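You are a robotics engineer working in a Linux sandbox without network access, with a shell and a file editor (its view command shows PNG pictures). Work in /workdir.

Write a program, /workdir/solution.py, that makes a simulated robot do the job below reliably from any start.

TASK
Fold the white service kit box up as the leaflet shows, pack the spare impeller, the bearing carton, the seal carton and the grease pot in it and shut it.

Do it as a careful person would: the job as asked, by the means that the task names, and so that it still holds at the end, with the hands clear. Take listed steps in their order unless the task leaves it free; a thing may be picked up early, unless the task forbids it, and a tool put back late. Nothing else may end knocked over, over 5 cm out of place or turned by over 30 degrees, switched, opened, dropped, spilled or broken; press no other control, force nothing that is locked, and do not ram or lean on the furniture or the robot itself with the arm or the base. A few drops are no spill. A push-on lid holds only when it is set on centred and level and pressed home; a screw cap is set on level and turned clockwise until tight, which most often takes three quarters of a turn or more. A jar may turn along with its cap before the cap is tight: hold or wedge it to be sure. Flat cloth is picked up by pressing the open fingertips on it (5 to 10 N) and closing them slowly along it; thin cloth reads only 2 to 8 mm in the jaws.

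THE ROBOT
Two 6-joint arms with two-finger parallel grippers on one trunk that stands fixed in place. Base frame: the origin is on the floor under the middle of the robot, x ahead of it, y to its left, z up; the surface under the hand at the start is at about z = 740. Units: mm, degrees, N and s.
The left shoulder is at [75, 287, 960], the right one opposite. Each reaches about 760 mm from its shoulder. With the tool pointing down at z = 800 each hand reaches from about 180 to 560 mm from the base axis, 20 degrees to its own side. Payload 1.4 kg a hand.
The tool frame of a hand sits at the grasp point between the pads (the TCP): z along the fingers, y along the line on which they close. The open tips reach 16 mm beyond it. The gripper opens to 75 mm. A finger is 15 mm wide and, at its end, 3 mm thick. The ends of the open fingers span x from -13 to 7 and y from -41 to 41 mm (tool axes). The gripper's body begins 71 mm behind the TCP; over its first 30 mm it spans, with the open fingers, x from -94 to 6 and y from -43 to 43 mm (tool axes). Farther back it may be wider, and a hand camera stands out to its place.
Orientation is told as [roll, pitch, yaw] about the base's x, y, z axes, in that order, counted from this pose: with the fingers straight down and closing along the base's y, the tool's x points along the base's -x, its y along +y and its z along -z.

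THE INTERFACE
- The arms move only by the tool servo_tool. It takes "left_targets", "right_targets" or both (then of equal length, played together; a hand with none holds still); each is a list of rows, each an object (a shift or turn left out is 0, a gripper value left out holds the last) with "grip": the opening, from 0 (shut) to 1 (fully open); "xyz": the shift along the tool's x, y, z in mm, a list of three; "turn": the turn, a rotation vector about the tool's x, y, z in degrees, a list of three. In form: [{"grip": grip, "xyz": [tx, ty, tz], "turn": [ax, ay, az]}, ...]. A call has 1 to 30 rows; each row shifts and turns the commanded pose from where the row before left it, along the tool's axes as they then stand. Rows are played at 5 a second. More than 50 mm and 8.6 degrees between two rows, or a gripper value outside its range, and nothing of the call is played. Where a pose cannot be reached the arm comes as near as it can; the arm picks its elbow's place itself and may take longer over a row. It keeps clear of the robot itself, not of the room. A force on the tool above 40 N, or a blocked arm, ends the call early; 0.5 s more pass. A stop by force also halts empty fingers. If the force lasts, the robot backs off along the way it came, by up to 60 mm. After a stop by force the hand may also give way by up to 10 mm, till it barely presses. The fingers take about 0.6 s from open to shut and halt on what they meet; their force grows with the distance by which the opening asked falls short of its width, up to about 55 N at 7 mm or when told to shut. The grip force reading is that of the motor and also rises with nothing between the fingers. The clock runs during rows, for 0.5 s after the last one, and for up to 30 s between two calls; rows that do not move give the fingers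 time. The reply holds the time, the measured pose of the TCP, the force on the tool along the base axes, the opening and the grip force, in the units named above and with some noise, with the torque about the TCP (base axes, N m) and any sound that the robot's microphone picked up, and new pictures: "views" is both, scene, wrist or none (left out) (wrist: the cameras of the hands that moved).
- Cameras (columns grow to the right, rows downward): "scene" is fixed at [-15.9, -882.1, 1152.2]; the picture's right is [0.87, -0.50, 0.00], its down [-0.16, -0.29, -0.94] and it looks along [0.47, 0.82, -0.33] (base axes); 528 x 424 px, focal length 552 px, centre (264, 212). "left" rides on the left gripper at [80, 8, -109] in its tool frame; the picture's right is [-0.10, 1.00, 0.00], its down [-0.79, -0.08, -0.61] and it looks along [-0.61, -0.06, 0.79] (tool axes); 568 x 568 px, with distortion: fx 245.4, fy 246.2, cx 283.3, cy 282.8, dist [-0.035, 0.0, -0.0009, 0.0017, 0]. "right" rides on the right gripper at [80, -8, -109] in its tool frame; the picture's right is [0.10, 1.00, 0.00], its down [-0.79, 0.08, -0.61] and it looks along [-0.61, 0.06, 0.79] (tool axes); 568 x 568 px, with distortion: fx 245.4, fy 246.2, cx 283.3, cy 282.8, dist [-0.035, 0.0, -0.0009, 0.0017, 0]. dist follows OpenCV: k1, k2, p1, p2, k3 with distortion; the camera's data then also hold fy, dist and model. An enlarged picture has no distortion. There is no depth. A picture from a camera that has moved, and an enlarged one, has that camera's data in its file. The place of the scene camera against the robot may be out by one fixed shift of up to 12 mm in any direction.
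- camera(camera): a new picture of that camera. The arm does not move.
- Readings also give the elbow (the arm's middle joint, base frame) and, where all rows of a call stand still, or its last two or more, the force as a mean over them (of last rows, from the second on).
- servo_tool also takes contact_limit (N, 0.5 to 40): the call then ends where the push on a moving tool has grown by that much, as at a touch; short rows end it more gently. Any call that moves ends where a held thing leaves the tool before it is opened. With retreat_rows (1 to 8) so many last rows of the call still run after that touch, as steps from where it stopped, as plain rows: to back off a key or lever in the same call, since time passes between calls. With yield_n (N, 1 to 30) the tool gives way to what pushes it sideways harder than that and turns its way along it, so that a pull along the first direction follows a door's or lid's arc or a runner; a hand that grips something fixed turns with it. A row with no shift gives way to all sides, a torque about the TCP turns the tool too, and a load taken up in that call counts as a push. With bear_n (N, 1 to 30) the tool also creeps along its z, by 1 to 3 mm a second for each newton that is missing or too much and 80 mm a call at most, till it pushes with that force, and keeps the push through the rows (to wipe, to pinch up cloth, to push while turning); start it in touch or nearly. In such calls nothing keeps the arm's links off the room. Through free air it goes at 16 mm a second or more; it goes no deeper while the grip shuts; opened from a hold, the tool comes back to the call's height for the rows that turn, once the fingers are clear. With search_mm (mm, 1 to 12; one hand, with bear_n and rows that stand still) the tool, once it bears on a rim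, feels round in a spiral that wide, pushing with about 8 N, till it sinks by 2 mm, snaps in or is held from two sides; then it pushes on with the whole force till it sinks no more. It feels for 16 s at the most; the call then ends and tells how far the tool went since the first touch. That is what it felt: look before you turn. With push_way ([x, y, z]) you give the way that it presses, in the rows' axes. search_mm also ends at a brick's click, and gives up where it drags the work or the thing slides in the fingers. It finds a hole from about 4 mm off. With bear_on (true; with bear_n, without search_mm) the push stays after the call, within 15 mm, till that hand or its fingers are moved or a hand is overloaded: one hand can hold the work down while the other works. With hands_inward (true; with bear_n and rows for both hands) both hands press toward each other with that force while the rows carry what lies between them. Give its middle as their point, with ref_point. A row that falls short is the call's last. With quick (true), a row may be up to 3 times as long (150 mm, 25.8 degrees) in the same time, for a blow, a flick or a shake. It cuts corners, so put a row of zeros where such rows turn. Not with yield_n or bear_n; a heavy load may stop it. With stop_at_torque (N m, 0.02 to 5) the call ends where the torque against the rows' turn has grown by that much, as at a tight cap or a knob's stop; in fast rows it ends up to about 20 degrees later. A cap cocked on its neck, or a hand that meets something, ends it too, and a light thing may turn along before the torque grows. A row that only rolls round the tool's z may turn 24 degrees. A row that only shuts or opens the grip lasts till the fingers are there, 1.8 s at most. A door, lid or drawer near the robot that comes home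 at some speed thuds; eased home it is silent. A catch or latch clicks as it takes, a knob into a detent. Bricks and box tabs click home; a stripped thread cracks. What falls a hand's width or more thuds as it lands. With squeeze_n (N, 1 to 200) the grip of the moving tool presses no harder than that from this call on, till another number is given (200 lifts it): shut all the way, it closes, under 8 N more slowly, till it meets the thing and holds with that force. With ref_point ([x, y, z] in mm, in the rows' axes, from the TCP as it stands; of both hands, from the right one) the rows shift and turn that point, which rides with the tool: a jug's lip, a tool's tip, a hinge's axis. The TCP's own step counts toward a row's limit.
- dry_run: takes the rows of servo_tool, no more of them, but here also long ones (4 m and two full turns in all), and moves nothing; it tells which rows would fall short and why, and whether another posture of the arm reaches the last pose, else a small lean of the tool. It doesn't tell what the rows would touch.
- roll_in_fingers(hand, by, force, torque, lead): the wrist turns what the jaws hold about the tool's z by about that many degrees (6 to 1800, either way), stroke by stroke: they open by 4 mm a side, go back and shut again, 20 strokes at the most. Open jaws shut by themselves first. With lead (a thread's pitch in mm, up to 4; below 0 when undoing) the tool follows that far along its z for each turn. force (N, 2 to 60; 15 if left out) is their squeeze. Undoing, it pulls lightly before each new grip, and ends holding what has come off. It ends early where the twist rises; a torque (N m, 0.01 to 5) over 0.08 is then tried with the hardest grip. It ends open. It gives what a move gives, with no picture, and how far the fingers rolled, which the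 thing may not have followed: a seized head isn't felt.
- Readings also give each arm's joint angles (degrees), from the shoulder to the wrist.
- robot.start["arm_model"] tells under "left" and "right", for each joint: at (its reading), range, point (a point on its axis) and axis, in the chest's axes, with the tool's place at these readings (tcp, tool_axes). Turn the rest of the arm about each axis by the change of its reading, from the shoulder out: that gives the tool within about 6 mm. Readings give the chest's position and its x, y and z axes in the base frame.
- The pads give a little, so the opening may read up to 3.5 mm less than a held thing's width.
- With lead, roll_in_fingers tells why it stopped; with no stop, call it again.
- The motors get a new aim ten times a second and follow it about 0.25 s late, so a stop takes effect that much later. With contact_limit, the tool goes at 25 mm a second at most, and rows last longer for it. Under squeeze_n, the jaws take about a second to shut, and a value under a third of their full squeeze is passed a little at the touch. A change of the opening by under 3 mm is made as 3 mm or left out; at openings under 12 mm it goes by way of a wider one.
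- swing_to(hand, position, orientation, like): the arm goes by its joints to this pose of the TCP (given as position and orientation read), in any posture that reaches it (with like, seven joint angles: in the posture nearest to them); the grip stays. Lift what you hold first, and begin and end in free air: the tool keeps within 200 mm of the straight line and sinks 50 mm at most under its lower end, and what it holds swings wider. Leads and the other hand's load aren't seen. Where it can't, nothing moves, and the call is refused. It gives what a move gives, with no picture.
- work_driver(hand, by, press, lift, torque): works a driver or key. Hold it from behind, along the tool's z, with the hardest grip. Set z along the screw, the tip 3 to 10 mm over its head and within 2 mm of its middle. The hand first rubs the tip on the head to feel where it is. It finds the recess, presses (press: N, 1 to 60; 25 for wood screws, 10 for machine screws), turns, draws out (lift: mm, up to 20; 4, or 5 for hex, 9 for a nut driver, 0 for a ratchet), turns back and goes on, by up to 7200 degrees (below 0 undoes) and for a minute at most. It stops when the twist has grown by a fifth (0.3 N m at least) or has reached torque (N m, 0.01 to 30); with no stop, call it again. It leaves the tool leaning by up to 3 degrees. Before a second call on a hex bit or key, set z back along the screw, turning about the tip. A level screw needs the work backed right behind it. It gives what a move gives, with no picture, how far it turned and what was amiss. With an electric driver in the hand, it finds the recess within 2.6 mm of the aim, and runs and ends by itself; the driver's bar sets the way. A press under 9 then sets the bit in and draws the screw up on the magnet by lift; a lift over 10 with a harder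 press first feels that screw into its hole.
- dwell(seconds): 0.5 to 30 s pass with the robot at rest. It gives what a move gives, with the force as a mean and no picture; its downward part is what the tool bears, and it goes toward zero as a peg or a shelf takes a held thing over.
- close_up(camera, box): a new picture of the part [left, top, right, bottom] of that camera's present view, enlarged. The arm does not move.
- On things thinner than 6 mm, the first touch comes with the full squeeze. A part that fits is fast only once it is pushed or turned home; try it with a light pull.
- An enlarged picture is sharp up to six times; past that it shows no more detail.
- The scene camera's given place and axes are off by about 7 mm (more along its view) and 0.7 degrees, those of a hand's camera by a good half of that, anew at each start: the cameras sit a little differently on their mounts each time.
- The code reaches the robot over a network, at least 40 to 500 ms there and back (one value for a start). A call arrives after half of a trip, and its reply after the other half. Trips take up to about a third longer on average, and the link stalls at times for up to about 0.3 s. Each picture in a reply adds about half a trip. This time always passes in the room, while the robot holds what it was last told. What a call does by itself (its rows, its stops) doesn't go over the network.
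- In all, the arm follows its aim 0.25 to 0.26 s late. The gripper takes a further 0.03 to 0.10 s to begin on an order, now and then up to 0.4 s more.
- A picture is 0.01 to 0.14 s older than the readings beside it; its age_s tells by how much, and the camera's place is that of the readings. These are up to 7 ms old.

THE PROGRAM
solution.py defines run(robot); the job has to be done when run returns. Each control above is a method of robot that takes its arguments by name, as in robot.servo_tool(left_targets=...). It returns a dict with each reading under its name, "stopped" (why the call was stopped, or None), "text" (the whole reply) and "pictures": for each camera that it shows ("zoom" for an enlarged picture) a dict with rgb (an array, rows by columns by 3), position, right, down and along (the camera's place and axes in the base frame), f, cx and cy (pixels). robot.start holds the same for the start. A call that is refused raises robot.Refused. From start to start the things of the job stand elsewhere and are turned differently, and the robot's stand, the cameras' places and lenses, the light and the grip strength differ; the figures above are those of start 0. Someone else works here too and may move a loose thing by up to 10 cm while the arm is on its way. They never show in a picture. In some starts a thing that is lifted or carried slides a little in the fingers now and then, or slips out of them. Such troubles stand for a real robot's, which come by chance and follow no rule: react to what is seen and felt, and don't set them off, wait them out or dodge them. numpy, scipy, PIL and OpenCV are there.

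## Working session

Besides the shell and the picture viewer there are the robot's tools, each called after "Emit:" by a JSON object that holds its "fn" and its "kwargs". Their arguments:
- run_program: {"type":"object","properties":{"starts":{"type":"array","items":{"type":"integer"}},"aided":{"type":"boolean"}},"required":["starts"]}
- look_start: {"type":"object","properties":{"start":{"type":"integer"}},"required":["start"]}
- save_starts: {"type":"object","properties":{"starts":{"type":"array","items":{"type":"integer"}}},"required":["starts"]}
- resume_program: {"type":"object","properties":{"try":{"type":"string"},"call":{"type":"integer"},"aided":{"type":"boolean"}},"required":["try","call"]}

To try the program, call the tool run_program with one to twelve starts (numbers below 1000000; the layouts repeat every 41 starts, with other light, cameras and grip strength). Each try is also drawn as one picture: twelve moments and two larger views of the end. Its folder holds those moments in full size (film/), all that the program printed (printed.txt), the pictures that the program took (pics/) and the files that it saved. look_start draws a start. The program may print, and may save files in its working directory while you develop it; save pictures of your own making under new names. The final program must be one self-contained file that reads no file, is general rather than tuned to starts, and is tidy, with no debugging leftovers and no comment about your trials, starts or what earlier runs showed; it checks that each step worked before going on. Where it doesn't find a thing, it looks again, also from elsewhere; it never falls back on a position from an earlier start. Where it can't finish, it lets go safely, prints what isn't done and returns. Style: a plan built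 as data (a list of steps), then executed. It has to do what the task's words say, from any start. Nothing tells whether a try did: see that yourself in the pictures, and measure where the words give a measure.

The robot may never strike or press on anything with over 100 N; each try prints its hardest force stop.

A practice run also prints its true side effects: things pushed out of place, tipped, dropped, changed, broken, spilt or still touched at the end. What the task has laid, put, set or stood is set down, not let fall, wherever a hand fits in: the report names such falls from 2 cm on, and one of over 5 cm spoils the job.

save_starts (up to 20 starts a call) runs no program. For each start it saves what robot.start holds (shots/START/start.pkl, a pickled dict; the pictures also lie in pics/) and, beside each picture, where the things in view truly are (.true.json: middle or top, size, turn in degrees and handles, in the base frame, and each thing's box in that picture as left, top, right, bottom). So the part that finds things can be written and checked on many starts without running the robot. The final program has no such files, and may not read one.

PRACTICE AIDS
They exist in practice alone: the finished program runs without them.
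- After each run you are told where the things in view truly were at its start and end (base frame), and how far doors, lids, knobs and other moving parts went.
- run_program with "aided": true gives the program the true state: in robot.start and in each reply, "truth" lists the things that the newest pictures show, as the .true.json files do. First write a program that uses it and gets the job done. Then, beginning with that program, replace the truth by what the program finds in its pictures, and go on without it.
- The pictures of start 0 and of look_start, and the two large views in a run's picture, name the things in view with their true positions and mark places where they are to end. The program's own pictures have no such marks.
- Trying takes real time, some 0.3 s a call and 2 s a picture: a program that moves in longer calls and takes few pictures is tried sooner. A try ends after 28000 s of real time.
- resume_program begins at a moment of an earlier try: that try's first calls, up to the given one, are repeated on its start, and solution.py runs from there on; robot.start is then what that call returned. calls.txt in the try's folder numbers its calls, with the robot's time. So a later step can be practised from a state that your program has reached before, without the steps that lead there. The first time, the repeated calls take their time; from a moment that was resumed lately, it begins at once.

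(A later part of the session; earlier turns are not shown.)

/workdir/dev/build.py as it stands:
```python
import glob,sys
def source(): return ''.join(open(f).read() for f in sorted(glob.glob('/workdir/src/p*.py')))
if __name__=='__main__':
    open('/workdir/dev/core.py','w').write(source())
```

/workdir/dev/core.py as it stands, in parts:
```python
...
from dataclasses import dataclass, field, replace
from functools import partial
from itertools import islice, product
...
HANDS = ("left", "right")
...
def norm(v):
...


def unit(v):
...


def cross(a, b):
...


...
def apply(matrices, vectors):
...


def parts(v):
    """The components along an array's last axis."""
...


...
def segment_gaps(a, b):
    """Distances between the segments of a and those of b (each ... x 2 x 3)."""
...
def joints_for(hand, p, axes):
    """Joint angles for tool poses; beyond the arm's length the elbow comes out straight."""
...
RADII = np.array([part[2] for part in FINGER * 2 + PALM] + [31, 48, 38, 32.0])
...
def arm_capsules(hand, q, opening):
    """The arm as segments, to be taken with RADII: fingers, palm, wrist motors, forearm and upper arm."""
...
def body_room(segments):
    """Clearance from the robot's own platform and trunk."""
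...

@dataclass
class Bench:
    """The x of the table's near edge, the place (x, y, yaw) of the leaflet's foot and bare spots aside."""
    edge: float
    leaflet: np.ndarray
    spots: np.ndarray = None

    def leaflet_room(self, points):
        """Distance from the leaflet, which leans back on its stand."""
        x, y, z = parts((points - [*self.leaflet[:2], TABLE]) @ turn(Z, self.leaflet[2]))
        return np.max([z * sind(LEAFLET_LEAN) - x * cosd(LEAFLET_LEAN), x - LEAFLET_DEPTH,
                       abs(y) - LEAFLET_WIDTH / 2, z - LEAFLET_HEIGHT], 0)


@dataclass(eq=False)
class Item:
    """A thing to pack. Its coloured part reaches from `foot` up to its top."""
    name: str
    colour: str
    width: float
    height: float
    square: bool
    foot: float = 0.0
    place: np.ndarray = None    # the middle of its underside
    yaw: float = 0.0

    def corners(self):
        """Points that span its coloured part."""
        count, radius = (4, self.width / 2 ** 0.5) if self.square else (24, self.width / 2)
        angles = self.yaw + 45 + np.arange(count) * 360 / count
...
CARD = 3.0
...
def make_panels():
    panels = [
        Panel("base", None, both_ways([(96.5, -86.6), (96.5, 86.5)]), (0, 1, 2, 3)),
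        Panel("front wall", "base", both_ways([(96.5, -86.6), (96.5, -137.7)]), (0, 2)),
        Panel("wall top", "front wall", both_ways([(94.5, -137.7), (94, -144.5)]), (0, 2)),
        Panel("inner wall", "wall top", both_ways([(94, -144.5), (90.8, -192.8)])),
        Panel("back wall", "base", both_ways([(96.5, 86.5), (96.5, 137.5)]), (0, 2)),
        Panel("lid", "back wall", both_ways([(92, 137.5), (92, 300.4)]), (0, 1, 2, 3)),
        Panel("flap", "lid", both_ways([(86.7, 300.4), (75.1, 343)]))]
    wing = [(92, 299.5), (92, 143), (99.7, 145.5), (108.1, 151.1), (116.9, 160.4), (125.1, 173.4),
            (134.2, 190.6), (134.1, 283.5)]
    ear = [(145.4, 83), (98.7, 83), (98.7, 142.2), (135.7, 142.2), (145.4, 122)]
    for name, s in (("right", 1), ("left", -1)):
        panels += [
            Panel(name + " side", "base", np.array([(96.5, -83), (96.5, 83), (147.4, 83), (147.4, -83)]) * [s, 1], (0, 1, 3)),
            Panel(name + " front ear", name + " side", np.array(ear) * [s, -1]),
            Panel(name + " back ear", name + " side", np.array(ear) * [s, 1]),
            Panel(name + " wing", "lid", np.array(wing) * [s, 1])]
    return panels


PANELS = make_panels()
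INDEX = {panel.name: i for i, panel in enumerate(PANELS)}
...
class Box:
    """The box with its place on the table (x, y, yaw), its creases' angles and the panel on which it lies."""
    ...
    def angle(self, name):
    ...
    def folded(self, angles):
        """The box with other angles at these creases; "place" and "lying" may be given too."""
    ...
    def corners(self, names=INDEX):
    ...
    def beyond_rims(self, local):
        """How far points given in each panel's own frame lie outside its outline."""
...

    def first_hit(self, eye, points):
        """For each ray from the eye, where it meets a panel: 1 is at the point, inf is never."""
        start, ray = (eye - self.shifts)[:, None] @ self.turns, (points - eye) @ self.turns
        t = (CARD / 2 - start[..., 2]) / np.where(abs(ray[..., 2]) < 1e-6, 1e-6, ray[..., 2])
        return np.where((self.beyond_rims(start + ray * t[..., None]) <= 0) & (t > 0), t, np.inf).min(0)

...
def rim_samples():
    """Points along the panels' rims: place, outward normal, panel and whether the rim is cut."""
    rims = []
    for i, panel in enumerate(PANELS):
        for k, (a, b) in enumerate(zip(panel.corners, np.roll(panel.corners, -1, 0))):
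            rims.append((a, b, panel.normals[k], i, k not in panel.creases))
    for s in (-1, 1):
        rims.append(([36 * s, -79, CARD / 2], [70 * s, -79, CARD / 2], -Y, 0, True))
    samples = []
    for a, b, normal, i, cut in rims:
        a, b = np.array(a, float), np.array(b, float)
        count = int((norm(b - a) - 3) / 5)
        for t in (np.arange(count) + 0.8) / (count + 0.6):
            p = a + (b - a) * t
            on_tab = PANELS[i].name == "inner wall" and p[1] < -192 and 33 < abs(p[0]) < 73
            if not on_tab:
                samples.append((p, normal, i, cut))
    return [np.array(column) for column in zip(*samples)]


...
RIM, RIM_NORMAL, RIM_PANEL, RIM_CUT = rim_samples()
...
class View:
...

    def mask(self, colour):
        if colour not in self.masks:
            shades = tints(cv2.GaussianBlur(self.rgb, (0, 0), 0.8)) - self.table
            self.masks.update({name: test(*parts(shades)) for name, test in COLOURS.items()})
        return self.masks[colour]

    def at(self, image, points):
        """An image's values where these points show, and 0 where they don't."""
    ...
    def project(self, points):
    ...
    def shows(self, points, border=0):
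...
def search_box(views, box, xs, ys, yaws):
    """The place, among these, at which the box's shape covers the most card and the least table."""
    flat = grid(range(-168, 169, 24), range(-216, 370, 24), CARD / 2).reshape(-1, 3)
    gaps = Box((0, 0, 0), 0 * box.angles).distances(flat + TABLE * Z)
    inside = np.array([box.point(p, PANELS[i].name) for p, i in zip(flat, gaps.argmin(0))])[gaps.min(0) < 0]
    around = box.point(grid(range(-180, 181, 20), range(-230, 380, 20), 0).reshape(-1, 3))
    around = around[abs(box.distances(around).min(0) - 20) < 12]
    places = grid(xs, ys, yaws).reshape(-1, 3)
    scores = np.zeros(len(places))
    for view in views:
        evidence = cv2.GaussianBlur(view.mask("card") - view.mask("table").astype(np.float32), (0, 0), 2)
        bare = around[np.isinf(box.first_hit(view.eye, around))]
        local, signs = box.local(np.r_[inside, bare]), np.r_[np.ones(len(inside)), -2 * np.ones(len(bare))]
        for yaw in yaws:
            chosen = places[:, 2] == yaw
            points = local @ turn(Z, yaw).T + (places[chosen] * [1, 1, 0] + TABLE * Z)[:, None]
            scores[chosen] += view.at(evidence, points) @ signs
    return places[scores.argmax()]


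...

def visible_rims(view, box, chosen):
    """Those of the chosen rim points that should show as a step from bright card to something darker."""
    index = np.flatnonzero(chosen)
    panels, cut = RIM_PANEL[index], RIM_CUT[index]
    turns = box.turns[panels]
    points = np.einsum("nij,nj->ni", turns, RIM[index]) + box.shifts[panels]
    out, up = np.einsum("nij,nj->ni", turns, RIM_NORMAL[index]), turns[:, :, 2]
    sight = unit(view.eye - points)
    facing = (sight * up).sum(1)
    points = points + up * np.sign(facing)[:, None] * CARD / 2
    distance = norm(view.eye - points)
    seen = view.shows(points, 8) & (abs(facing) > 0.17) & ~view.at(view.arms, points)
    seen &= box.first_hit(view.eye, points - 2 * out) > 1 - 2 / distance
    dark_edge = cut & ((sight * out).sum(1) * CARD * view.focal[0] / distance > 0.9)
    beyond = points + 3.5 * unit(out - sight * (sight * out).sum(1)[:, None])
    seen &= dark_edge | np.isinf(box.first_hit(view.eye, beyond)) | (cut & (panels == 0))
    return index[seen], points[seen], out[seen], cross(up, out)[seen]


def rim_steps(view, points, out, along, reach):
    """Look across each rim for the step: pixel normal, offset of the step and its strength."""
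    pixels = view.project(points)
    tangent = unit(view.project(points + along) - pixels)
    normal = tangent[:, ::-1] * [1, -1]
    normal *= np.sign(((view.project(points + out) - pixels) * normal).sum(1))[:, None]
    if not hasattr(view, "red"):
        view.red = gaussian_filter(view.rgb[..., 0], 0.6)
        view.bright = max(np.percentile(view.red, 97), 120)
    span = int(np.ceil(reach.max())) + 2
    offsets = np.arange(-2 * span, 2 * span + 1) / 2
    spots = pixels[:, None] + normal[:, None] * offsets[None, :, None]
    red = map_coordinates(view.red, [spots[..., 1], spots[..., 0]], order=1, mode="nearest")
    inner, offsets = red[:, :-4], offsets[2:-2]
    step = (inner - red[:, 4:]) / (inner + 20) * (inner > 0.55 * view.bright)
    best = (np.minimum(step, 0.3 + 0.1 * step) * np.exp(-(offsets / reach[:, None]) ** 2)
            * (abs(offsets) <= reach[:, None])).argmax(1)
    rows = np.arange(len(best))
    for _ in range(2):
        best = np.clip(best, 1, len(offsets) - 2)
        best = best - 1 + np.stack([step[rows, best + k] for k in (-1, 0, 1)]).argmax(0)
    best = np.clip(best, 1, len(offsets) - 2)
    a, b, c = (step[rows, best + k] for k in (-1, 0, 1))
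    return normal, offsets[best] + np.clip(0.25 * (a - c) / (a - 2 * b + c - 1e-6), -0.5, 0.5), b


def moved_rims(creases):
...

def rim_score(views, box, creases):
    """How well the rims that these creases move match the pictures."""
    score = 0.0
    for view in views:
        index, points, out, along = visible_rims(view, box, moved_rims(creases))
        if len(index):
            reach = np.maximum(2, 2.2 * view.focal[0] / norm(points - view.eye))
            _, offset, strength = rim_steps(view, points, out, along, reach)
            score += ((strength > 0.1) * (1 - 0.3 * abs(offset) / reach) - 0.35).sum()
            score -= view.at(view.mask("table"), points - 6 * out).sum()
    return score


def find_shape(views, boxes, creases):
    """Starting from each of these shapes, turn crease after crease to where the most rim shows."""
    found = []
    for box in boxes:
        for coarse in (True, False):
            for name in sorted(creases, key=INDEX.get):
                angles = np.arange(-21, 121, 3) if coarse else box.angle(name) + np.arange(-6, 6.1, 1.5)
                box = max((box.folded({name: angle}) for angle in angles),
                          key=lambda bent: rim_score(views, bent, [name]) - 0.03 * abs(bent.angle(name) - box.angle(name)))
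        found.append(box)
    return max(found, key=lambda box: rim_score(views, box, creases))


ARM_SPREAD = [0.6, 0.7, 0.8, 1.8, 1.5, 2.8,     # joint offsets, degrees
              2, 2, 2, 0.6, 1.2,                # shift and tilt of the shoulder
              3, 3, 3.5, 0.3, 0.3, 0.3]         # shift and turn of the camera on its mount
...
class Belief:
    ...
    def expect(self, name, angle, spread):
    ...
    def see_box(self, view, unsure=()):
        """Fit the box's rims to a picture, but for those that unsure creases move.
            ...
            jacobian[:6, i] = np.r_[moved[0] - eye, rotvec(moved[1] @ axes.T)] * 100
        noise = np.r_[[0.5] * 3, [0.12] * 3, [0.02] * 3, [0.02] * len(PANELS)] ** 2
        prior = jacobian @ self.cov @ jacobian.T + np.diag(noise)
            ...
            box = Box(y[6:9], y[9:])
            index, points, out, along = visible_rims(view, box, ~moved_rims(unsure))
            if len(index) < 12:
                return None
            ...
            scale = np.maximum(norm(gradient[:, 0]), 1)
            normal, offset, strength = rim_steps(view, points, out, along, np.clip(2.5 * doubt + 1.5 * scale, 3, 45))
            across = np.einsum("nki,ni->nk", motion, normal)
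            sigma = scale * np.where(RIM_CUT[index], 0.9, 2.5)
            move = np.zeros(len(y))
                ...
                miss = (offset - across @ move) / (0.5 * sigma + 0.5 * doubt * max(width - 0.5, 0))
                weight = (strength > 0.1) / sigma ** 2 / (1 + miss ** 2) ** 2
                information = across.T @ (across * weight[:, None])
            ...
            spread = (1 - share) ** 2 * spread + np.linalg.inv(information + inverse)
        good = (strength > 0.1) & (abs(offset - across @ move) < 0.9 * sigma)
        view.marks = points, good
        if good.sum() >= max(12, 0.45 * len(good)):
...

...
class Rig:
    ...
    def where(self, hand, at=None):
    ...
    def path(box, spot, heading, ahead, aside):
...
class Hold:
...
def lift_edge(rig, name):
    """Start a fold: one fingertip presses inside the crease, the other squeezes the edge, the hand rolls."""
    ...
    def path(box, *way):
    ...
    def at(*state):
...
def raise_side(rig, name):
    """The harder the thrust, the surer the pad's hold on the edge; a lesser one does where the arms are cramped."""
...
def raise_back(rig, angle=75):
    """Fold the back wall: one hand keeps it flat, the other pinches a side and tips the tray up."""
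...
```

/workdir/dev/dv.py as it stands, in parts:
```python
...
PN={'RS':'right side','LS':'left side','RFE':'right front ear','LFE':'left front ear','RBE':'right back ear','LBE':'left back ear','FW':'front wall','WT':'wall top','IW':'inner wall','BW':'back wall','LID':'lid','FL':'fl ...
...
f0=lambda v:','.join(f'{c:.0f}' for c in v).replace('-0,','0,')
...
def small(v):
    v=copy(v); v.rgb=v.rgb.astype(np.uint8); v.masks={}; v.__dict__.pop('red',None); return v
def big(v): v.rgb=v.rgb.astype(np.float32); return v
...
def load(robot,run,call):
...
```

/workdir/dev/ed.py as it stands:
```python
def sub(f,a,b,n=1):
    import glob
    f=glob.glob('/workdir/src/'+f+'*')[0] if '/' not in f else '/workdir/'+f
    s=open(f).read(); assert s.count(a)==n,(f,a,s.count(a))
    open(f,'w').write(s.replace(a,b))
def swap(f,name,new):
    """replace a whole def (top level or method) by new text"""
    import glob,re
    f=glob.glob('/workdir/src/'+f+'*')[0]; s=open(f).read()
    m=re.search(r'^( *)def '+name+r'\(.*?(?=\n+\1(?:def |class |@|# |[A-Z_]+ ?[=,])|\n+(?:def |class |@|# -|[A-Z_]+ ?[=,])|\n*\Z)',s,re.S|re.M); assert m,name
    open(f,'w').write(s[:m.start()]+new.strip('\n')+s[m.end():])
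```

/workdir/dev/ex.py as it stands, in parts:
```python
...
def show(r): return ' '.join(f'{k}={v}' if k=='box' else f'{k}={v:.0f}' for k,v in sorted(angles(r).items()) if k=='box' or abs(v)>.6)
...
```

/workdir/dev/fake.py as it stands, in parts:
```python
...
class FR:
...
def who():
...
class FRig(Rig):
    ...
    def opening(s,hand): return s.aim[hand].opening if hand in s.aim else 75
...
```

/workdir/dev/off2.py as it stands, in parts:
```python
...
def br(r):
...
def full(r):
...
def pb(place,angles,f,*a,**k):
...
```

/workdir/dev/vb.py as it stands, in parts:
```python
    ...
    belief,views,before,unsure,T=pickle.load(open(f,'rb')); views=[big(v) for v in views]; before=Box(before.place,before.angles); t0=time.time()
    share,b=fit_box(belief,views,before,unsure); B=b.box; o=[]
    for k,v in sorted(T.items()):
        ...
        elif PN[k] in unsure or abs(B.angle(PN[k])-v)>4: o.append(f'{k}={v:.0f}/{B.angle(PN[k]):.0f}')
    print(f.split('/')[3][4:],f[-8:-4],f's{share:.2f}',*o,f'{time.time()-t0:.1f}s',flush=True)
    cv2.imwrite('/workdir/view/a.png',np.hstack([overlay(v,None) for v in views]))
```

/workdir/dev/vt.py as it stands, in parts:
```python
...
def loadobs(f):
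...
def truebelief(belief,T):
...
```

View /workdir/view/a.png

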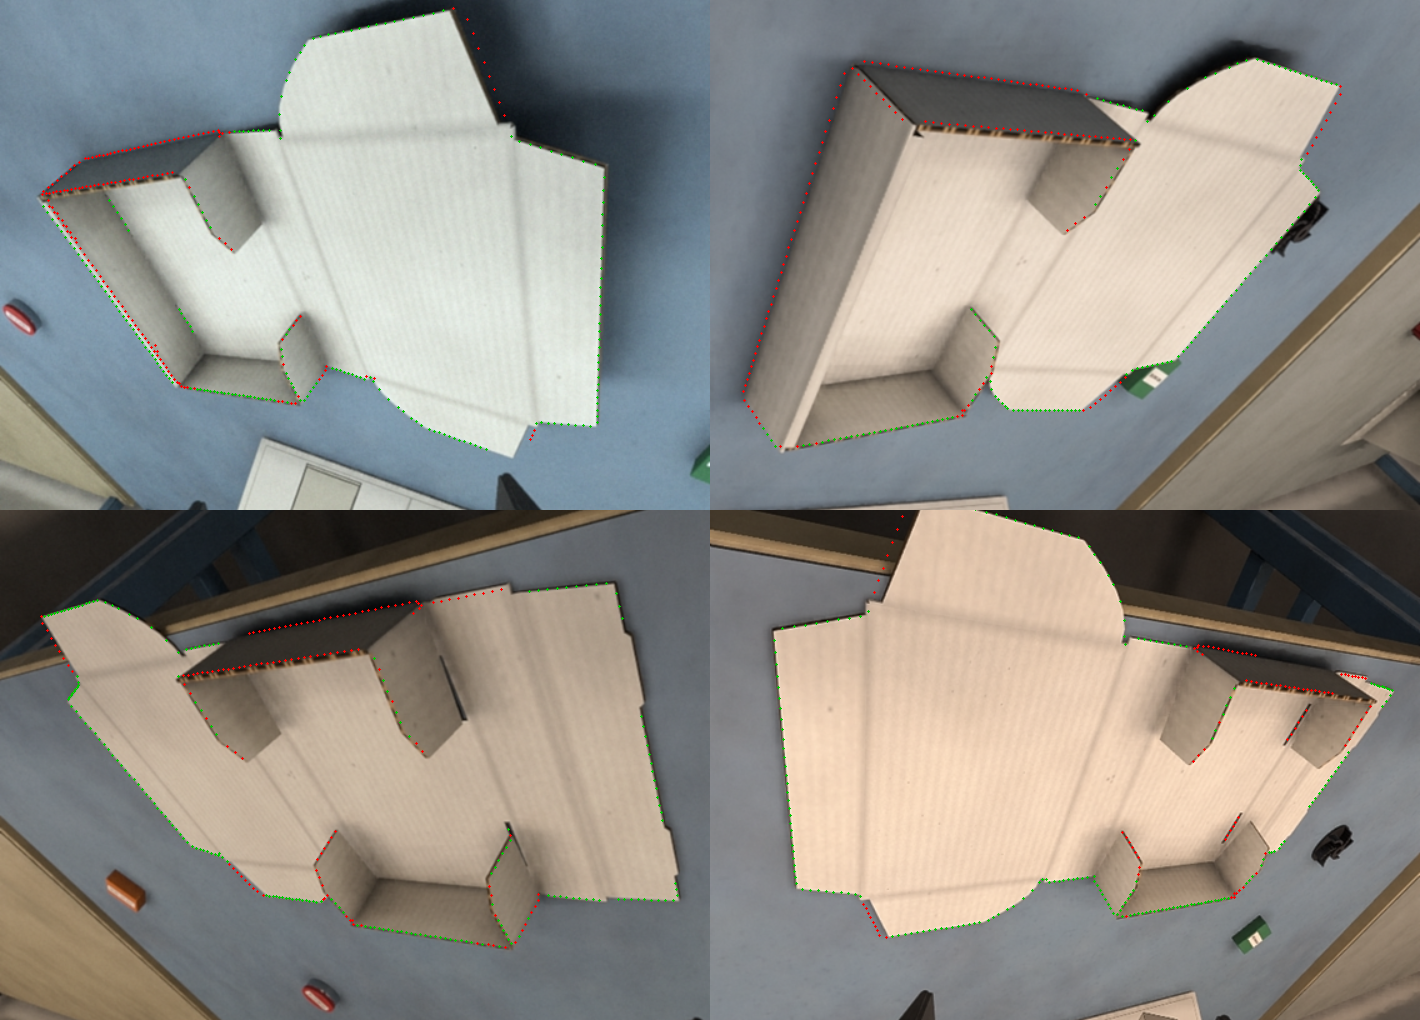

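```bash
cd /workdir; cp -r src dev/src_ctx8a; cat > /tmp/e.py <<'EOF'
import sys; sys.path.insert(0,'/workdir/dev')
from ed import *
swap('p1','first_hit','''
    def hits(self, eye, points):
        """For each panel and each ray from the eye, where they meet: 1 is at the point, inf is never."""
        start, ray = (eye - self.shifts)[:, None] @ self.turns, (points - eye) @ self.turns
        t = (CARD / 2 - start[..., 2]) / np.where(abs(ray[..., 2]) < 1e-6, 1e-6, ray[..., 2])
        return np.where((self.beyond_rims(start + ray * t[..., None]) <= 0) & (t > 0), t, np.inf)
''')
sub('p2','np.isinf(box.first_hit(view.eye, around))','np.isinf(box.hits(view.eye, around)).all(0)')
swap('p2','visible_rims','''
@dataclass
class Rims:
    """Points of the panels' rims that a picture should show."""
    index: np.ndarray
    points: np.ndarray
    out: np.ndarray         # the way off the panel
    along: np.ndarray
    thickness: np.ndarray   # of the cut face as seen, mm
    lit: np.ndarray         # whether the panel's face looks up, and so is brighter than all beside it


def visible_rims(view, box, chosen):
    """Those of the chosen rim points at which the shade should change."""
    index = np.flatnonzero(chosen)
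    panels, cut = RIM_PANEL[index], RIM_CUT[index]
    turns = box.turns[panels]
    points, out = apply(turns, RIM[index]) + box.shifts[panels], apply(turns, RIM_NORMAL[index])
    faces = box.turns[:, :, 2] * np.sign(((view.eye - box.shifts) * box.turns[:, :, 2]).sum(1))[:, None]
    points = points + faces[panels] * CARD / 2
    sight, distance = unit(view.eye - points), norm(view.eye - points)
    facing, thickness = (sight * faces[panels]).sum(1), np.maximum((sight * out).sum(1), 0) * CARD * cut
    seen = view.shows(points, 8) & (facing > 0.17) & ~view.at(view.arms, points)
    seen &= box.hits(view.eye, points - 2 * out).min(0) > 1 - 2 / distance
    behind = box.hits(view.eye, points + 3.5 * unit(out - sight * (sight * out).sum(1)[:, None]))
    unlike = np.isinf(behind.min(0)) | (abs(faces[behind.argmin(0), 2] - faces[panels, 2]) > 0.5)
    seen &= unlike | (thickness * view.focal[0] / distance > 0.9) | (cut & (panels == 0))
    return Rims(*(a[seen] for a in (index, points, out, cross(turns[:, :, 2], out), thickness, faces[panels, 2] > 0.8)))
''')
swap('p2','rim_steps','''
def rim_steps(view, rims, reach):
    """Look across each rim for the change of shade: pixel normal, offset of the change and its strength.

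    The picture gets darker where a cut face begins, or brighter where it ends."""
    pixels = view.project(rims.points)
    tangent = unit(view.project(rims.points + rims.along) - pixels)
    normal = tangent[:, ::-1] * [1, -1]
    normal *= np.sign(((view.project(rims.points + rims.out) - pixels) * normal).sum(1))[:, None]
    span = int(np.ceil(reach.max())) + 2
    offsets = np.arange(-2 * span, 2 * span + 1) / 2

    def drops(skip):
        spots = pixels[:, None] + normal[:, None] * (offsets + skip[:, None])[..., None]
        red = np.mean([map_coordinates(view.red, parts(spots + way * tangent[:, None])[::-1], order=1, mode="nearest") for way in (-1.5, 0, 1.5)], 0)
        return (red[:, :-4] - red[:, 4:]) / (np.maximum(red[:, :-4], red[:, 4:]) + 20), red[:, :-4]

    (darker, inner), (beyond, _) = drops(0 * rims.thickness), drops(rims.thickness * view.focal[0] / norm(rims.points - view.eye))
    step = np.where(rims.lit[:, None], darker * (inner > 0.55 * view.bright), np.maximum(darker, 0) - np.minimum(beyond, 0))
    offsets = offsets[2:-2]
    best = (np.minimum(step, 0.3 + 0.1 * step) * np.exp(-(offsets / reach[:, None]) ** 2)
            * (abs(offsets) <= reach[:, None])).argmax(1)
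    rows = np.arange(len(best))
    for _ in range(2):
        best = np.clip(best, 1, len(offsets) - 2)
        best = best - 1 + np.stack([step[rows, best + k] for k in (-1, 0, 1)]).argmax(0)
    best = np.clip(best, 1, len(offsets) - 2)
    a, b, c = (step[rows, best + k] for k in (-1, 0, 1))
    return normal, offsets[best] + np.clip(0.25 * (a - c) / (a - 2 * b + c - 1e-6), -0.5, 0.5), b > np.where(rims.lit, 0.1, 0.07)
''')
sub('p2','pixel normal, offset of the change and its strength','pixel normal, offset of the change and whether there is one')
swap('p2','rim_score','''
def rim_score(views, box, creases):
    """How well the rims that these creases move match the pictures."""
    score = 0.0
    for view in views:
        rims = visible_rims(view, box, moved_rims(creases))
        if len(rims.index):
            reach = np.maximum(2, 2.2 * view.focal[0] / norm(rims.points - view.eye))
            _, offset, found = rim_steps(view, rims, reach)
            score += (found * np.clip(1.1 - 0.5 * (offset / reach) ** 2, 0, 1) - 0.45).sum()
            score -= (view.at(view.mask("table"), rims.points - 6 * rims.out) * np.where(rims.lit, 1, 0.3)).sum()
    return score
''')
swap('p2','find_shape','''
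def find_shape(views, boxes, creases):
    """Starting from each of these shapes, turn crease after crease to where the most rim shows."""
    found = []
    for start in boxes:
        def score(bent, names):
            return rim_score(views, bent, names) - np.minimum(((bent.angles - start.angles) / 10) ** 2, 7).sum()
        box = start
        for coarse in (True, False):
            for name in sorted(creases, key=INDEX.get):
                angles = box.angle(name) + (np.arange(-120, 121, 3) if coarse else np.arange(-6, 6.1, 1.5))
                box = max((box.folded({name: angle}) for angle in angles if -22 < angle < 122), key=lambda bent: score(bent, [name]))
        found.append((score(box, creases), box))
    return max(found, key=lambda entry: entry[0])[1]
''')
sub('p2','''            index, points, out, along = visible_rims(view, box, ~moved_rims(unsure))
''','''            rims = visible_rims(view, box, ~moved_rims(unsure))
            index, points = rims.index, rims.points
''')
sub('p2','view.project(points + along) - pixels)\n            across','view.project(points + rims.along) - pixels)\n            across')
sub('p2','normal, offset, strength = rim_steps(view, points, out, along, np.clip','normal, offset, found = rim_steps(view, rims, np.clip')
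sub('p2','np.where(RIM_CUT[index], 0.9, 2.5)','np.where(RIM_CUT[index], np.where(rims.lit, 0.9, 1.4), 2.5)')
sub('p2','(strength > 0.1) / sigma','found / sigma'); sub('p2','good = (strength > 0.1) &','good = found &')
sub('p2','''    def mask(self, colour):''','''    @cached_property
    def red(self):
        return gaussian_filter(self.rgb[..., 0], 0.6)

    @cached_property
    def bright(self):
        return max(np.percentile(self.red, 97), 120)

    def mask(self, colour):''')
sub('p1','from functools import partial','from functools import cached_property, partial')
sub('p2','view.marks = points, good','view.marks = points, good, index, offset / scale')
EOF
python3 /tmp/e.py; python3 dev/build.py; cat > dev/vr.py <<'EOF'
from vt import *
R={}
for f in sorted(glob.glob('/workdir/runs/078*/obs/0[01]*.pkl')):
    belief,views,before,unsure,T=loadobs(f); b=truebelief(belief,T)
    for v in views:
        b.see_box(v); box=b.box; r=visible_rims(v,box,RIM_PANEL>=0); n,o,fd=rim_steps(v,r,np.full(len(r.index),9.))
        mm=o/((v.project(r.points+r.out)-v.project(r.points))*n).sum(1)
        for i,m,k in zip(r.index,mm,fd&r.lit):
            if k: R.setdefault(i,[]).append(m)
for i in sorted(R):
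    m=np.median(R[i])
    if abs(m)>.8 and len(R[i])>10: print(PANELS[RIM_PANEL[i]].name[:9],f0(RIM[i][:2]),f'{m:.1f}',end='; ')
EOF
cd dev; python3 vr.py
```

```text
base 96,-83 -1.4; base 96,-78 -2.0; base 96,-73 -1.9; base 96,-68 -2.1; base 96,-63 -2.1; base 96,-58 -2.1; base 96,-53 -2.1; base 96,-48 -2.0; base 96,-43 -2.0; base 96,-38 -1.9; base 96,-33 -1.9; base 96,-28 -2.0; base 96,-23 -2.0; base 96,-18 -2.0; base 96,-13 -2.0; base 96,-8 -2.1; base 96,-3 -2.1; base 96,2 -2.1; base 96,7 -2.1; base 96,12 -2.0; base 96,17 -1.8; base 96,22 -1.9; base 96,27 -2.0; base 96,32 -2.0; base 96,37 -2.0; base 96,42 -1.9; base 96,47 -1.9; base 96,52 -1.9; base 96,57 -1.9; base 96,62 -1.9; base 96,67 -1.9; base 96,72 -1.8; base 96,77 -1.8; base 96,82 -1.5; base -96,82 -1.2; base -96,77 -1.4; base -96,72 -1.4; base -96,67 -1.5; base -96,62 -1.5; base -96,57 -1.5; base -96,52 -1.5; base -96,47 -1.5; base -96,42 -1.5; base -96,37 -1.4; base -96,32 -1.4; base -96,27 -1.5; base -96,22 -1.5; base -96,17 -1.5; base -96,12 -1.4; base -96,7 -1.5; base -96,2 -1.6; base -96,-3 -1.6; base -96,-8 -1.6; base -96,-13 -1.5; base -96,-18 -1.5; base -96,-23 -1.5; base -96,-28 -1.4; base -96,-33 -1.5; base -96,-38 -1.6; base -96,-43 -1.6; base -96,-48 -1.5; base -96,-53 -1.4; base -96,-58 -1.5; base -96,-63 -1.4; base -96,-68 -1.5; base -96,-73 -1.4; base -96,-78 -1.3; base -96,-83 -1.1; front wal 96,-96 0.9; front wal 96,-102 1.0; front wal 96,-107 1.1; front wal 96,-112 1.2; front wal 96,-117 1.3; front wal 96,-123 1.3; front wal 96,-128 1.2; front wal 96,-133 1.3; front wal -96,-128 0.9; front wal -96,-117 0.9; back wall 92,138 1.8; back wall -92,138 1.7; lid 83,300 6.3; lid -83,300 6.5; right win 134,279 -2.2; right win 130,285 -5.3; right win 125,287 -5.5; right win 120,289 -5.5; right win 115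,291 -5.4; right win 111,292 -5.3; right win 106,294 -5.1; right win 101,296 -5.1; right win 96,298 -5.1; left fron -99,-97 -0.9; left fron -99,-102 -0.9; left fron -99,-107 -1.0; left fron -99,-113 -1.0; left fron -99,-118 -1.0; left fron -99,-123 -0.9; left fron -99,-128 -0.9; left wing -134,279 -2.0; left wing -130,285 -5.7; left wing -125,287 -5.6; left wing -120,289 -5.5; left wing -115,291 -5.4; left wing -111,292 -5.3; left wing -106,294 -5.2; left wing -101,296 -5.2; left wing -96,298 -5.1; base -40,-79 -1.9; base -45,-79 -1.9; base -50,-79 -1.9; base -56,-79 -1.9; base -61,-79 -1.9; base -66,-79 -2.0; base 40,-79 -1.9; base 45,-79 -1.8; base 50,-79 -1.8; base 56,-79 -1.8; base 61,-79 -1.8; base 66,-79 -1.8; 
```

```bash
cd /workdir; cat > /tmp/e.py <<'EOF'
import sys; sys.path.insert(0,'/workdir/dev')
from ed import *
sub('p1','wing = [(92, 299.5),','wing = [(92, 294),'); sub('p1','(134.1, 283.5)]','(134.1, 277.7)]')
sub('p2','[36 * s, -79, CARD / 2], [70 * s, -79, CARD / 2]','[36 * s, -77.1, CARD / 2], [70 * s, -77.1, CARD / 2]')
sub('p2','''    faces = box.turns[:, :, 2] * np.sign(((view.eye - box.shifts) * box.turns[:, :, 2]).sum(1))[:, None]
    points = points + faces[panels] * CARD / 2
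''','''    inner = np.sign(((view.eye - box.shifts) * box.turns[:, :, 2]).sum(1))[:, None]
    faces = box.turns[:, :, 2] * inner
    points = points + (faces[panels] - out * inner[panels] * ~cut[:, None]) * CARD / 2
''')
sub('dev/dv.py',"v.__dict__.pop('red',None);","v.__dict__.pop('red',None); v.__dict__.pop('bright',None);")
sub('dev/vb.py',"for f in sorted(","seen=None\nfor f in sorted(")
sub('dev/vb.py',"    share,b=","    key=(f[:-8],str(T))\n    if key==seen: continue\n    seen=key\n    share,b=")
sub('dev/vb.py',"""    print(f.split""","""    bad=share<.75 or any(abs(B.angle(PN[k])-v)>3 for k,v in T.items() if k!='box')
    if bad or len(sys.argv)>2: print(f.split""")
EOF
python3 /tmp/e.py; python3 dev/build.py; cd dev; python3 vb.py 078
```

```text
start13 0186 s0.93 LFE=-9/-13 d-10,4,1 0.2s
start13 0202 s0.93 RS=10/11 d-11,4,1 0.6s
start13 0232 s0.94 LFE=-9/-13 RBE=-1/-0 RFE=-1/-0 RS=84/85 d-9,5,0 1.0s
start13 0272 s0.94 LFE=-9/-13 RBE=-7/-6 RFE=-7/-6 RS=85/86 d-10,5,1 1.0s
start13 0294 s0.89 LFE=-9/-13 d-9,4,1 0.2s
start13 0508 s0.83 FW=89/91 IW=93/90 LS=89/88 RS=89/91 WT=86/87 d-11,5,1 1.9s
start2 0367 s0.84 FW=16/14 IW=0/4 WT=-0/-0 d-9,0,0 1.2s
start2 0473 s0.87 FW=90/90 IW=98/86 LS=89/90 RS=89/88 WT=81/87 d-11,-1,0 1.8s
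```

```bash
cd /workdir; dev/ls 078_start0 | awk '$1>=129 && $1<=149' ; grep -A3 "^STEP 123" runs/078_start0/log.txt | grep pair; echo; grep -E "pair" runs/078_start2/log.txt | tail -5; dev/ls 078_start2 | awk '($1>=383 && $1<=404) || ($1>=447 && $1<=469)'
```

```text
131 l@-156,-49,4 e2,1,-3 F0,0,-0 w0/39
132 l@-149,-52,-2 e1,-2,-1 F5,0,0 w0/39
133 l@-144,-52,12 e2,-2,1 F8,-1,3 w0/39 LS=29
134 l@-141,-53,17 e1,-5,-4 F8,1,2 w0/38 LS=35
135 l@-131,-53,27 e3,-7,-5 F8,-1,3 w0/39 LS=50
136 l@-118,-53,36 e7,-9,-5 F7,0,3 w0/38 LS=68
137 l@-110,-53,39 e9,-11,-5 F7,1,2 w0/38 LS=78
138 l@-93,-53,40 e16,-13,-8 F6,1,1 w0/38 LS=98
139 l@-91,-53,40 e13,-15,-10 F6,1,0 w0/39 LS=100
140 l@-84,-50,39 e11,-14,-10 F7,1,0 w0/39 LS=110
141 l@-74,-49,35 e10,-13,-11 F6,1,-1 w0/39 LS=125
142 l@-68,-49,30 e11,-12,-13 F6,0,-2 w0/39 LS=135
143 l@-68,-48,31 e9,-11,-12 F7,-1,-2 w0/39 LS=136 LFE=-3 LBE=-3
144 l@-67,-48,29 e5,-10,-9 F8,0,-4 w0/38 LS=138 LFE=-7 LBE=-7
145 l@-66,-48,28 e4,-9,-8 F7,-1,-5 w0/38 LS=140 LFE=-11 LBE=-11
146 l@-66,-48,28 e2,-7,-7 F6,-1,-7 w0/39 LFE=-13 LBE=-13
148 l@-113,-45,75 e1,5,0 F0,0,0 w0/38 LS=84 LFE=-1 LBE=-1
  pair ('left', ((-49.7), 1, -25, (-8.3), 0), (((-6.5), (59.9)), 135, 0.1, 0))

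  pair ('right', (-96.5, -1, 55), ((15, 122), 180, -0.2, -0.8))
  pair ('left', (45, 1, -55, 0), ((-45, -40), 270, 0.1, 0.8))
  pair ('left', (45, 1, -55, 0), ((-45, -40), 270, 0.1, 0.8))
  pair ('left', (45, 1, -55, 0), ((-45, -40), 270, 0.1, 0.8))
  pair ('left', (45, 1, -55, 0), ((-45, -40), 270, 0.1, 0.8))
385 r@-18,-205,14 e-3,-3,-1 F-1,0,-1 w58/0
386 r@-9,-172,44 e6,10,7 F0,1,1 w58/0
387 r@-10,-153,70 e5,13,9 F0,0,1 w58/0
388 r@-10,-130,87 e5,12,8 F0,0,0 w58/0
389 r@-12,-102,97 e3,13,6 F2,1,1 w58/0
390 r@-12,-69,103 e3,18,6 F1,2,0 w58/0
391 r@-15,-53,98 e0,25,2 F1,2,0 w58/0
392 r@-19,-47,89 e-4,19,-2 F2,1,-0 w58/0
393 r@-21,-46,77 e-6,11,-7 F1,2,0 w58/0
394 r@-23,-47,65 e-8,3,-9 F1,2,-1 w58/0
395 r@-38,-72,36 e-23,-24,-23 F-1,-1,-2 w58/0
396 r@-40,-76,26 e-25,-28,-23 F1,-1,-1 w58/0
397 r@-35,-72,21 e-20,-24,-22 F1,0,-1 w58/0
398 r@-23,-93,5 e-8,-5,-1 F4,2,-6 w33/0
399 r@-19,-79,2 e-4,9,-5 F-1,-2,-2 w0/40
400 r@-21,-90,1 e-6,-2,-6 F-3,-1,-1 w0/40
401 r@-21,-91,3 e-6,-3,-4 F2,1,-4 w0/40
402 r@-14,-85,68 e1,-1,2 F2,1,1 w0/38 FW=13
403 r@-58,-109,11 e-43,-25,-43 F1,-1,-1 w0/39
404 r@-25,-82,93 e4,1,2 F1,1,1 w0/39
449 r@-19,-206,9 e-4,-3,-0 F1,0,-8 w58/0
450 r@-10,-189,35 e5,-4,2 F1,5,1 w58/0 FW=20
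451 r@-9,-174,62 e6,-7,4 F1,6,-1 w58/0 IW=4 WT=5 FW=33
452 r@-9,-148,86 e6,-4,7 F0,3,-2 w58/0 IW=9 WT=10 FW=47
453 r@-8,-109,97 e7,7,7 F2,2,-2 w58/0 box401,-24,741,1,0 IW=7 WT=8 FW=73
454 r@-9,-79,99 e6,7,2 F2,2,1 w58/0 FW=90
455 r@-9,-69,97 e6,9,1 F1,4,-0 w58/0 IW=11 WT=13 LFE=98 RFE=95
456 r@-9,-61,93 e6,6,1 F1,4,-2 w58/0 IW=13 WT=22 LFE=103 RFE=99 RS=83
457 r@-8,-51,84 e7,6,1 F1,2,-3 w58/0 WT=37
458 r@-9,-43,73 e6,6,-0 F1,2,-3 w58/0 WT=52
459 r@-10,-51,52 e5,-3,-7 F-2,-2,-5 w55/1 WT=86 FW=82 LFE=89 RFE=89 LS=88 RS=88
460 r@-9,-52,46 e6,-4,-3 F-1,-1,-9 w55/0 WT=91 IW=18 LS=90 RS=90
461 r@-10,-51,43 e5,-3,0 F-1,1,-9 w55/0 WT=87 IW=25
462 r@-10,-91,7 e5,-3,1 F2,2,-4 w31/2 IW=60 FW=90 WT=97
463 r@-10,-89,6 e5,-1,-1 F-2,1,-4 w9/45 IW=110 WT=70 LS=88 RS=88
464 r@-10,-88,6 e5,0,-1 F-5,-8,-2 w10/46 IW=112 WT=68
465 r@-9,-90,6 e6,-2,-1 F1,4,-4 w13/10 IW=102 WT=78
466 r@-14,-84,66 e1,0,0 F2,0,-1 w0/40
467 r@-17,-85,52 e-2,-1,-2 F1,-2,-22 w0/40 WT=81 IW=98
468 r@-24,-83,93 e4,1,1 F0,-1,1 w0/40
```

```bash
cd /workdir; dev/lg 078_start2 | awk '($1>=488 && $1<=503)' | cut -c1-140; echo; grep -v " travel " runs/078_start10/log.txt | awk '($1>=64 && $1<=101) || ($1=="ITEM" && $2>60)' | cut -c1-150; echo; dev/ls 078_start19 | awk '($1>=104 && $1<=141)'; grep pair runs/078_start19/log.txt
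```

```text
488 land l@13,123,2 e-2,1,-1 r0,1,0 F0,0,-2 w0/40
489 land l@14,124,2 e1,1,0 r-1,1,1 F-2,0,-15 w0/40
491 raise_bac r@-97,-17,35 e-1,-2,-0 r0,0,-0 F2,1,-0 w30/0
492 raise_bac r@-95,-17,35 e1,-2,0 r0,0,-0 F3,4,-2 w2/31 LS=90
493 raise_bac r@-95,-10,51 e1,-2,-0 r1,0,-0 F0,1,3 w2/32 box401,-23,755,1,9 BW=9
494 raise_bac r@-95,0,67 e2,-2,0 r1,0,-0 F0,2,1 w2/31 box401,-19,770,1,19 BW=18
495 raise_bac r@-95,12,81 e1,-2,1 r1,0,-0 F1,4,2 w2/32 box400,-14,784,1,28 BW=27 LID=2
496 raise_bac r@-95,26,93 e2,-2,2 r1,-1,0 F2,4,1 w2/31 box400,-6,796,1,38 BW=36
497 raise_bac r@-94,43,101 e2,-1,2 r1,0,0 F1,4,1 w2/32 box400,4,807,1,48 BW=46
498 raise_bac r@-94,56,105 e0,0,0 r0,0,0 F0,3,1 w2/31 box400,13,813,1,55 BW=55
499 let_go l@13,124,3 e-1,0,1 r0,0,-0 F2,1,-1 w0/40 r@-95,55,107 e-1,-1,2 r0,0,0 F-1,-2,-1 w2/31 BW=53
500 let_go r@-94,51,108 e0,-3,1 r-1,0,0 F-1,-2,0 w16/0 box401,-24,754,1,8 BW=10 LID=-1 LBE=89
501 let_go r@-93,52,142 e0,0,0 r0,0,0 F-1,0,0 w16/0
502 let_go l@14,119,10 e0,-4,7 r-1,1,0 F3,0,-1 w14/0 RBE=89
503 let_go l@24,153,54 e3,1,1 r0,-1,-0 F1,1,2 w14/0 box401,-23,741,1,0 BW=12

ITEM 64 seal r off4 @365,-452,740 d10,-8 y-0 tilt0
ITEM 66 grea r off18 @492,-380,740 d11,-9 y26 tilt0
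ITEM 68 grea r off1 @492,-381,740 d11,-10 y26 tilt0
69 shift_ite r@128,458,25 e-2,-7,-3 r-1,0,0 F0,-1,-2 w75/0
70 shift_ite r@128,458,9 e-2,-7,9 r-1,0,0 F1,-2,-10 w75/0
71 let_go l@112,-396,48 e-2,0,2 r0,0,0 F0,-1,2 w64/0 r@125,458,12 e-2,0,3 r0,0,-0 F-1,-1,1 w75/0
72 let_go l@112,-397,48 e0,-1,0 r0,0,1 F1,0,2 w75/0
73 let_go l@114,-374,103 e-2,-1,2 r0,1,0 F0,0,1 w75/0
74 let_go r@122,456,15 e-2,-1,2 r0,0,-0 F0,0,0 w75/0
75 let_go r@121,455,74 e-3,-3,2 r0,0,-0 F-1,0,-0 w75/0
ITEM 84 grea r off2 @494,-381,740 d13,-10 y26 tilt0
85 shift_ite r@132,469,23 e2,0,-5 r0,-1,-0 F0,0,-1 w75/0
86 shift_ite r@130,470,6 e0,1,6 r0,0,-0 F1,-1,-10 w75/0
87 shift_ite r@130,469,6 e0,1,6 r0,0,-0 F-1,-1,-9 w54/3
88 shift_ite r@130,470,39 e0,1,-1 r0,0,-1 F0,0,1 w44/16 gre488,-371,780,-25,0
91 set_down r@147,511,10 e1,2,-2 r0,0,0 F0,0,-1 w44/16 gre473,-426,750,125,0
92 set_down r@146,510,9 e0,2,9 r0,0,0 F0,1,-11 w44/16
93 set_down r@143,510,7 e0,0,0 r0,0,0 F0,-1,0 w54/0
94 let_go l@220,-251,252 e0,1,-0 r0,0,-0 F0,0,-1 w75/0 r@144,511,7 e0,0,0 r0,0,-0 F1,-1,-2 w54/0
96 let_go l@220,-252,252 e0,0,-0 r0,0,0 F1,1,0 w75/0
97 let_go r@139,515,8 e-4,4,1 r1,1,0 F0,1,-4 w67/0
98 let_go r@144,512,68 e1,1,1 r1,0,-1 F0,-1,1 w68/0

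112 r@-155,-1,8 e-1,-1,-1 F0,-1,-1 w75/0
113 r@-153,1,-2 e2,1,-2 F2,1,-9 w75/0
114 r@-151,2,-1 e-4,2,-1 F6,2,-2 w75/0
115 r@-151,1,-0 e-4,1,-1 F9,1,1 w75/0
116 r@-112,-2,12 e36,-2,6 F3,2,0 w75/0
117 r@-156,-4,41 e-2,-4,1 F0,1,0 w75/0
132 r@-154,0,6 e0,0,-3 F0,1,-1 w75/0
133 r@-153,1,-2 e1,1,-2 F2,-1,-6 w75/0
134 r@-149,3,-1 e-2,3,-2 F5,1,-2 w75/0
135 r@-151,1,-1 e-4,1,-1 F11,3,-1 w75/0
136 r@-150,2,12 e-3,2,6 F7,0,4 w75/0 LS=13
137 r@-87,-2,10 e57,-2,-8 F2,3,0 w75/0 box377,6,741,173,0 LS=-0
138 r@-153,0,39 e2,0,-1 F-1,-1,-0 w75/0
  pair ('left', ((50, -120), 180, -0.2, -0.4), ((50, 220), 180, 0.1, -0.4))
  pair ('left', ((0, -120), 180, -0.2, -0.4), ((-50, 220), 180, 0.1, -0.4))
  pair ('left', ((-50, -120), 180, 0.4, 0), ((-50, 220), 180, -0.2, 0))
  pair ('right', ((0.0), 1, -12), (((-6.5), (-59.9)), 180, 0.1, -0.8))
  pair ('right', ((0.0), 1, -12), (((-6.5), (-59.9)), 180, 0.1, -0.8))
  pair ('left', ((0, -120), 180, 0.1, 0.4), ((-50, 160), 180, 0.1, 0.4))
```

```bash
cd /workdir/dev; export OMP_NUM_THREADS=1 OPENBLAS_NUM_THREADS=1; cat > sc1.py <<'EOF'
from off2 import *
kind=sys.argv[1]
for x in eval(sys.argv[2]):
  print('x',x)
  for yaw in (150,160,170,180,190,200,210):
    o=[]
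    for y in (-100,-50,0,50,100,150):
        r=pb((x,y,yaw),{},raise_edge,'left side',26,'left side',10.5,edge=237,leaf=(760,0,0)) if kind=='lift' else pb((x,y,yaw),{'left side':10},fold_over,'left side',149,edge=237,leaf=(760,0,0))
        o.append(br(r))
    c=Box((x,0,yaw),np.zeros(15)).corners()[:,0]
    print(yaw,*o,f'{c.min():.0f}..{c.max():.0f}',flush=True)
EOF
(python3 sc1.py lift '(365,395)' > /tmp/a.txt & python3 sc1.py fold '(365,395)' > /tmp/b.txt; wait); cat /tmp/a.txt /tmp/b.txt; sed -n 93,95p ../runs/078_start10/calls.txt | cut -c1-600
```

```text
x 365
150 X        r1Hlag   r1gap    r0gap    r2gap    X        110..554
160 X        r0gap    r0gap    X        X        X        144..543
170 X        r1lag    r0join   X        X        X        185..529
180 X        X        l1gap    X        X        X        218..512
190 X        X        l0join   l1lag    X        X        201..545
200 X        X        l0gap    l0gap    X        X        187..586
210 l2gap    l0gap    l1gap    l1Hlag   X        X        176..620
x 395
150 X        X        X        X        X        X        140..584
160 X        X        X        X        X        X        174..573
170 X        X        r2Hlag   r2join   X        X        215..559
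180 X        X        X        X        X        X        248..542
190 X        l2join   l2Hlag   X        X        X        231..575
200 X        X        X        X        X        X        217..616
210 X        X        X        X        X        X        206..650
x 365
150 X        r2Hcar   r3Hlag   r5twis   r5twis   r7lag    110..554
160 r1join   X        r5Hlag   r4twis   r4twis   X        144..543
170 r2Hlag   r3join   r3gap    r4lag    X        X        185..529
180 r2Hlag   r4Hlag   l3lag    l4Hlag   l2Hlag   X        218..512
190 X        l4lag    l3gap    l3join   l2Hlag   X        201..545
200 l4twis   l4twis   l5Hlag   X        l1join   X        187..586
210 l5twis   l5twis   l3Hlag   l2Hcar   X        X        176..620
x 395
150 X        r1Hlag   r2Hcar   r5Hlag   r4twis   r5lag    140..584
160 X        X        r1Hlag   r4twis   X        X        174..573
170 X        r1gap    X        X        X        X        215..559
180 X        X        X        X        X        X        248..542
190 X        X        X        l1gap    X        X        231..575
200 X        l4twis   l1Hlag   X        X        X        217..616
210 l4twis   l5Hlag   l2Hcar   l1Hlag   X        X        206..650
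93 187.2 s servo_tool
94 188.2 s servo_tool
95 189.2 s swing_to
```

```bash
cd /workdir/dev; export OMP_NUM_THREADS=1 OPENBLAS_NUM_THREADS=1; ls ../runs/078_start2/ck ../runs/078_start32/ck | tr '\n' ' '; cat > ck.py <<'EOF'
"""offline rig from a checkpoint"""
from fake import *
import fake
def ck(run,call,cls=FRig):
    n,d,true=pickle.load(open(glob.glob(f'/workdir/runs/{run}/ck/{call}.pkl')[0],'rb')); rig=cls.__new__(cls); rig.__dict__=d; rig.robot=FR(0); rig.robot.start=rig.reply; return rig
NM=[f'f{i}' for i in range(8)]+['pa0','pa1','pa2','motor','bracket','cam','J5','J4','fore','upper']
class Near(FRig):
    def play(s,poses,rows_per_call,persist=0,**o):
        n=len(next(iter(poses.values())))
        C={h:arm_capsules(h,np.array([joints_for(h,p,a) for p,a,g in poses[h]] if h in poses else [joints_for(h,*s.command[h])]*n),np.array([g for p,a,g in poses[h]]) if h in poses else np.full(n,s.opening(h))) for h in HANDS}
        a,b=C['left'],C['right']; G=segment_gaps(a[:,:,None],b[:,None])-RADII[:,None]-RADII; w=who()
        if G.min()<40:
            k=np.unravel_index(G.argmin(),G.shape)[0]; o=np.argsort(G[k].ravel())[:3]; print(w,f'row{k+1}/{n}',*[f'{NM[i//18]}-{NM[i%18]}:{G[k].ravel()[i]:.0f}' for i in o])
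        for h in poses:
            s.command[h]=poses[h][-1][:2]
            if body_room(C[h]).min()<15:
                k=body_room(C[h]).argmin(); x=C[h][k][:-2,:,0]-RADII[:-2,None]; i=x.min(1).argmin(); print(w,h,'body',body_room(C[h]).round(),NM[i],C[h][k][i].round().tolist())
EOF
python3 - <<'EOF'
from ck import *
r=ck('078_start2',483,Near); r.belief.expect('wall top',81,1); r.belief.expect('inner wall',98,1); r.belief.expect('left side',89,1); raise_back(r,58); print()
r=ck('078_start32',33,Near); raise_side(r,'right side'); print()
r=ck('078_start32',184,Near); lift_edge(r,'left side'); print()
EOF
```

```text
../runs/078_start2/ck: 124.pkl 150.pkl 166.pkl 182.pkl 212.pkl 234.pkl 261.pkl 288.pkl 31.pkl 315.pkl 338.pkl 377.pkl 409.pkl 441.pkl 483.pkl 518.pkl 540.pkl 55.pkl 557.pkl 574.pkl 591.pkl 608.pkl 75.pkl 94.pkl  ../runs/078_start32/ck: 115.pkl 127.pkl 157.pkl 184.pkl 198.pkl 212.pkl 226.pkl 240.pkl 254.pkl 268.pkl 282.pkl 296.pkl 33.pkl 60.pkl 85.pkl raise_back1563 row3/3 fore-J5:20 upper-J5:38 fore-J4:64

__enter__1377 row40/41 J5-upper:16 J4-upper:46 fore-upper:50
__enter__1378 row1/4 J5-upper:33 J4-upper:53 fore-upper:57
raise_edge1445 row2/2 pa1-f0:36 pa1-f1:38 pa1-f3:41
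raise_edge1449 row1/2 pa1-f0:39 pa1-f1:40 pa0-f0:47
raise_edge1449 row2/2 pa1-f0:40 pa1-f1:41 pa0-f0:47
raise_edge1449 row2/2 pa1-f0:36 pa1-f1:37 pa0-f0:45
raise_edge1449 row2/2 pa1-f0:35 pa1-f1:37 pa1-f3:44
__exit__1386 row9/9 J5-upper:4 J4-upper:48 fore-upper:53

lift_edge1411 left body [11.  7.  3. -2. -6.] pa0 [[178.0, -10.0, 781.0], [261.0, 1.0, 773.0]]
```

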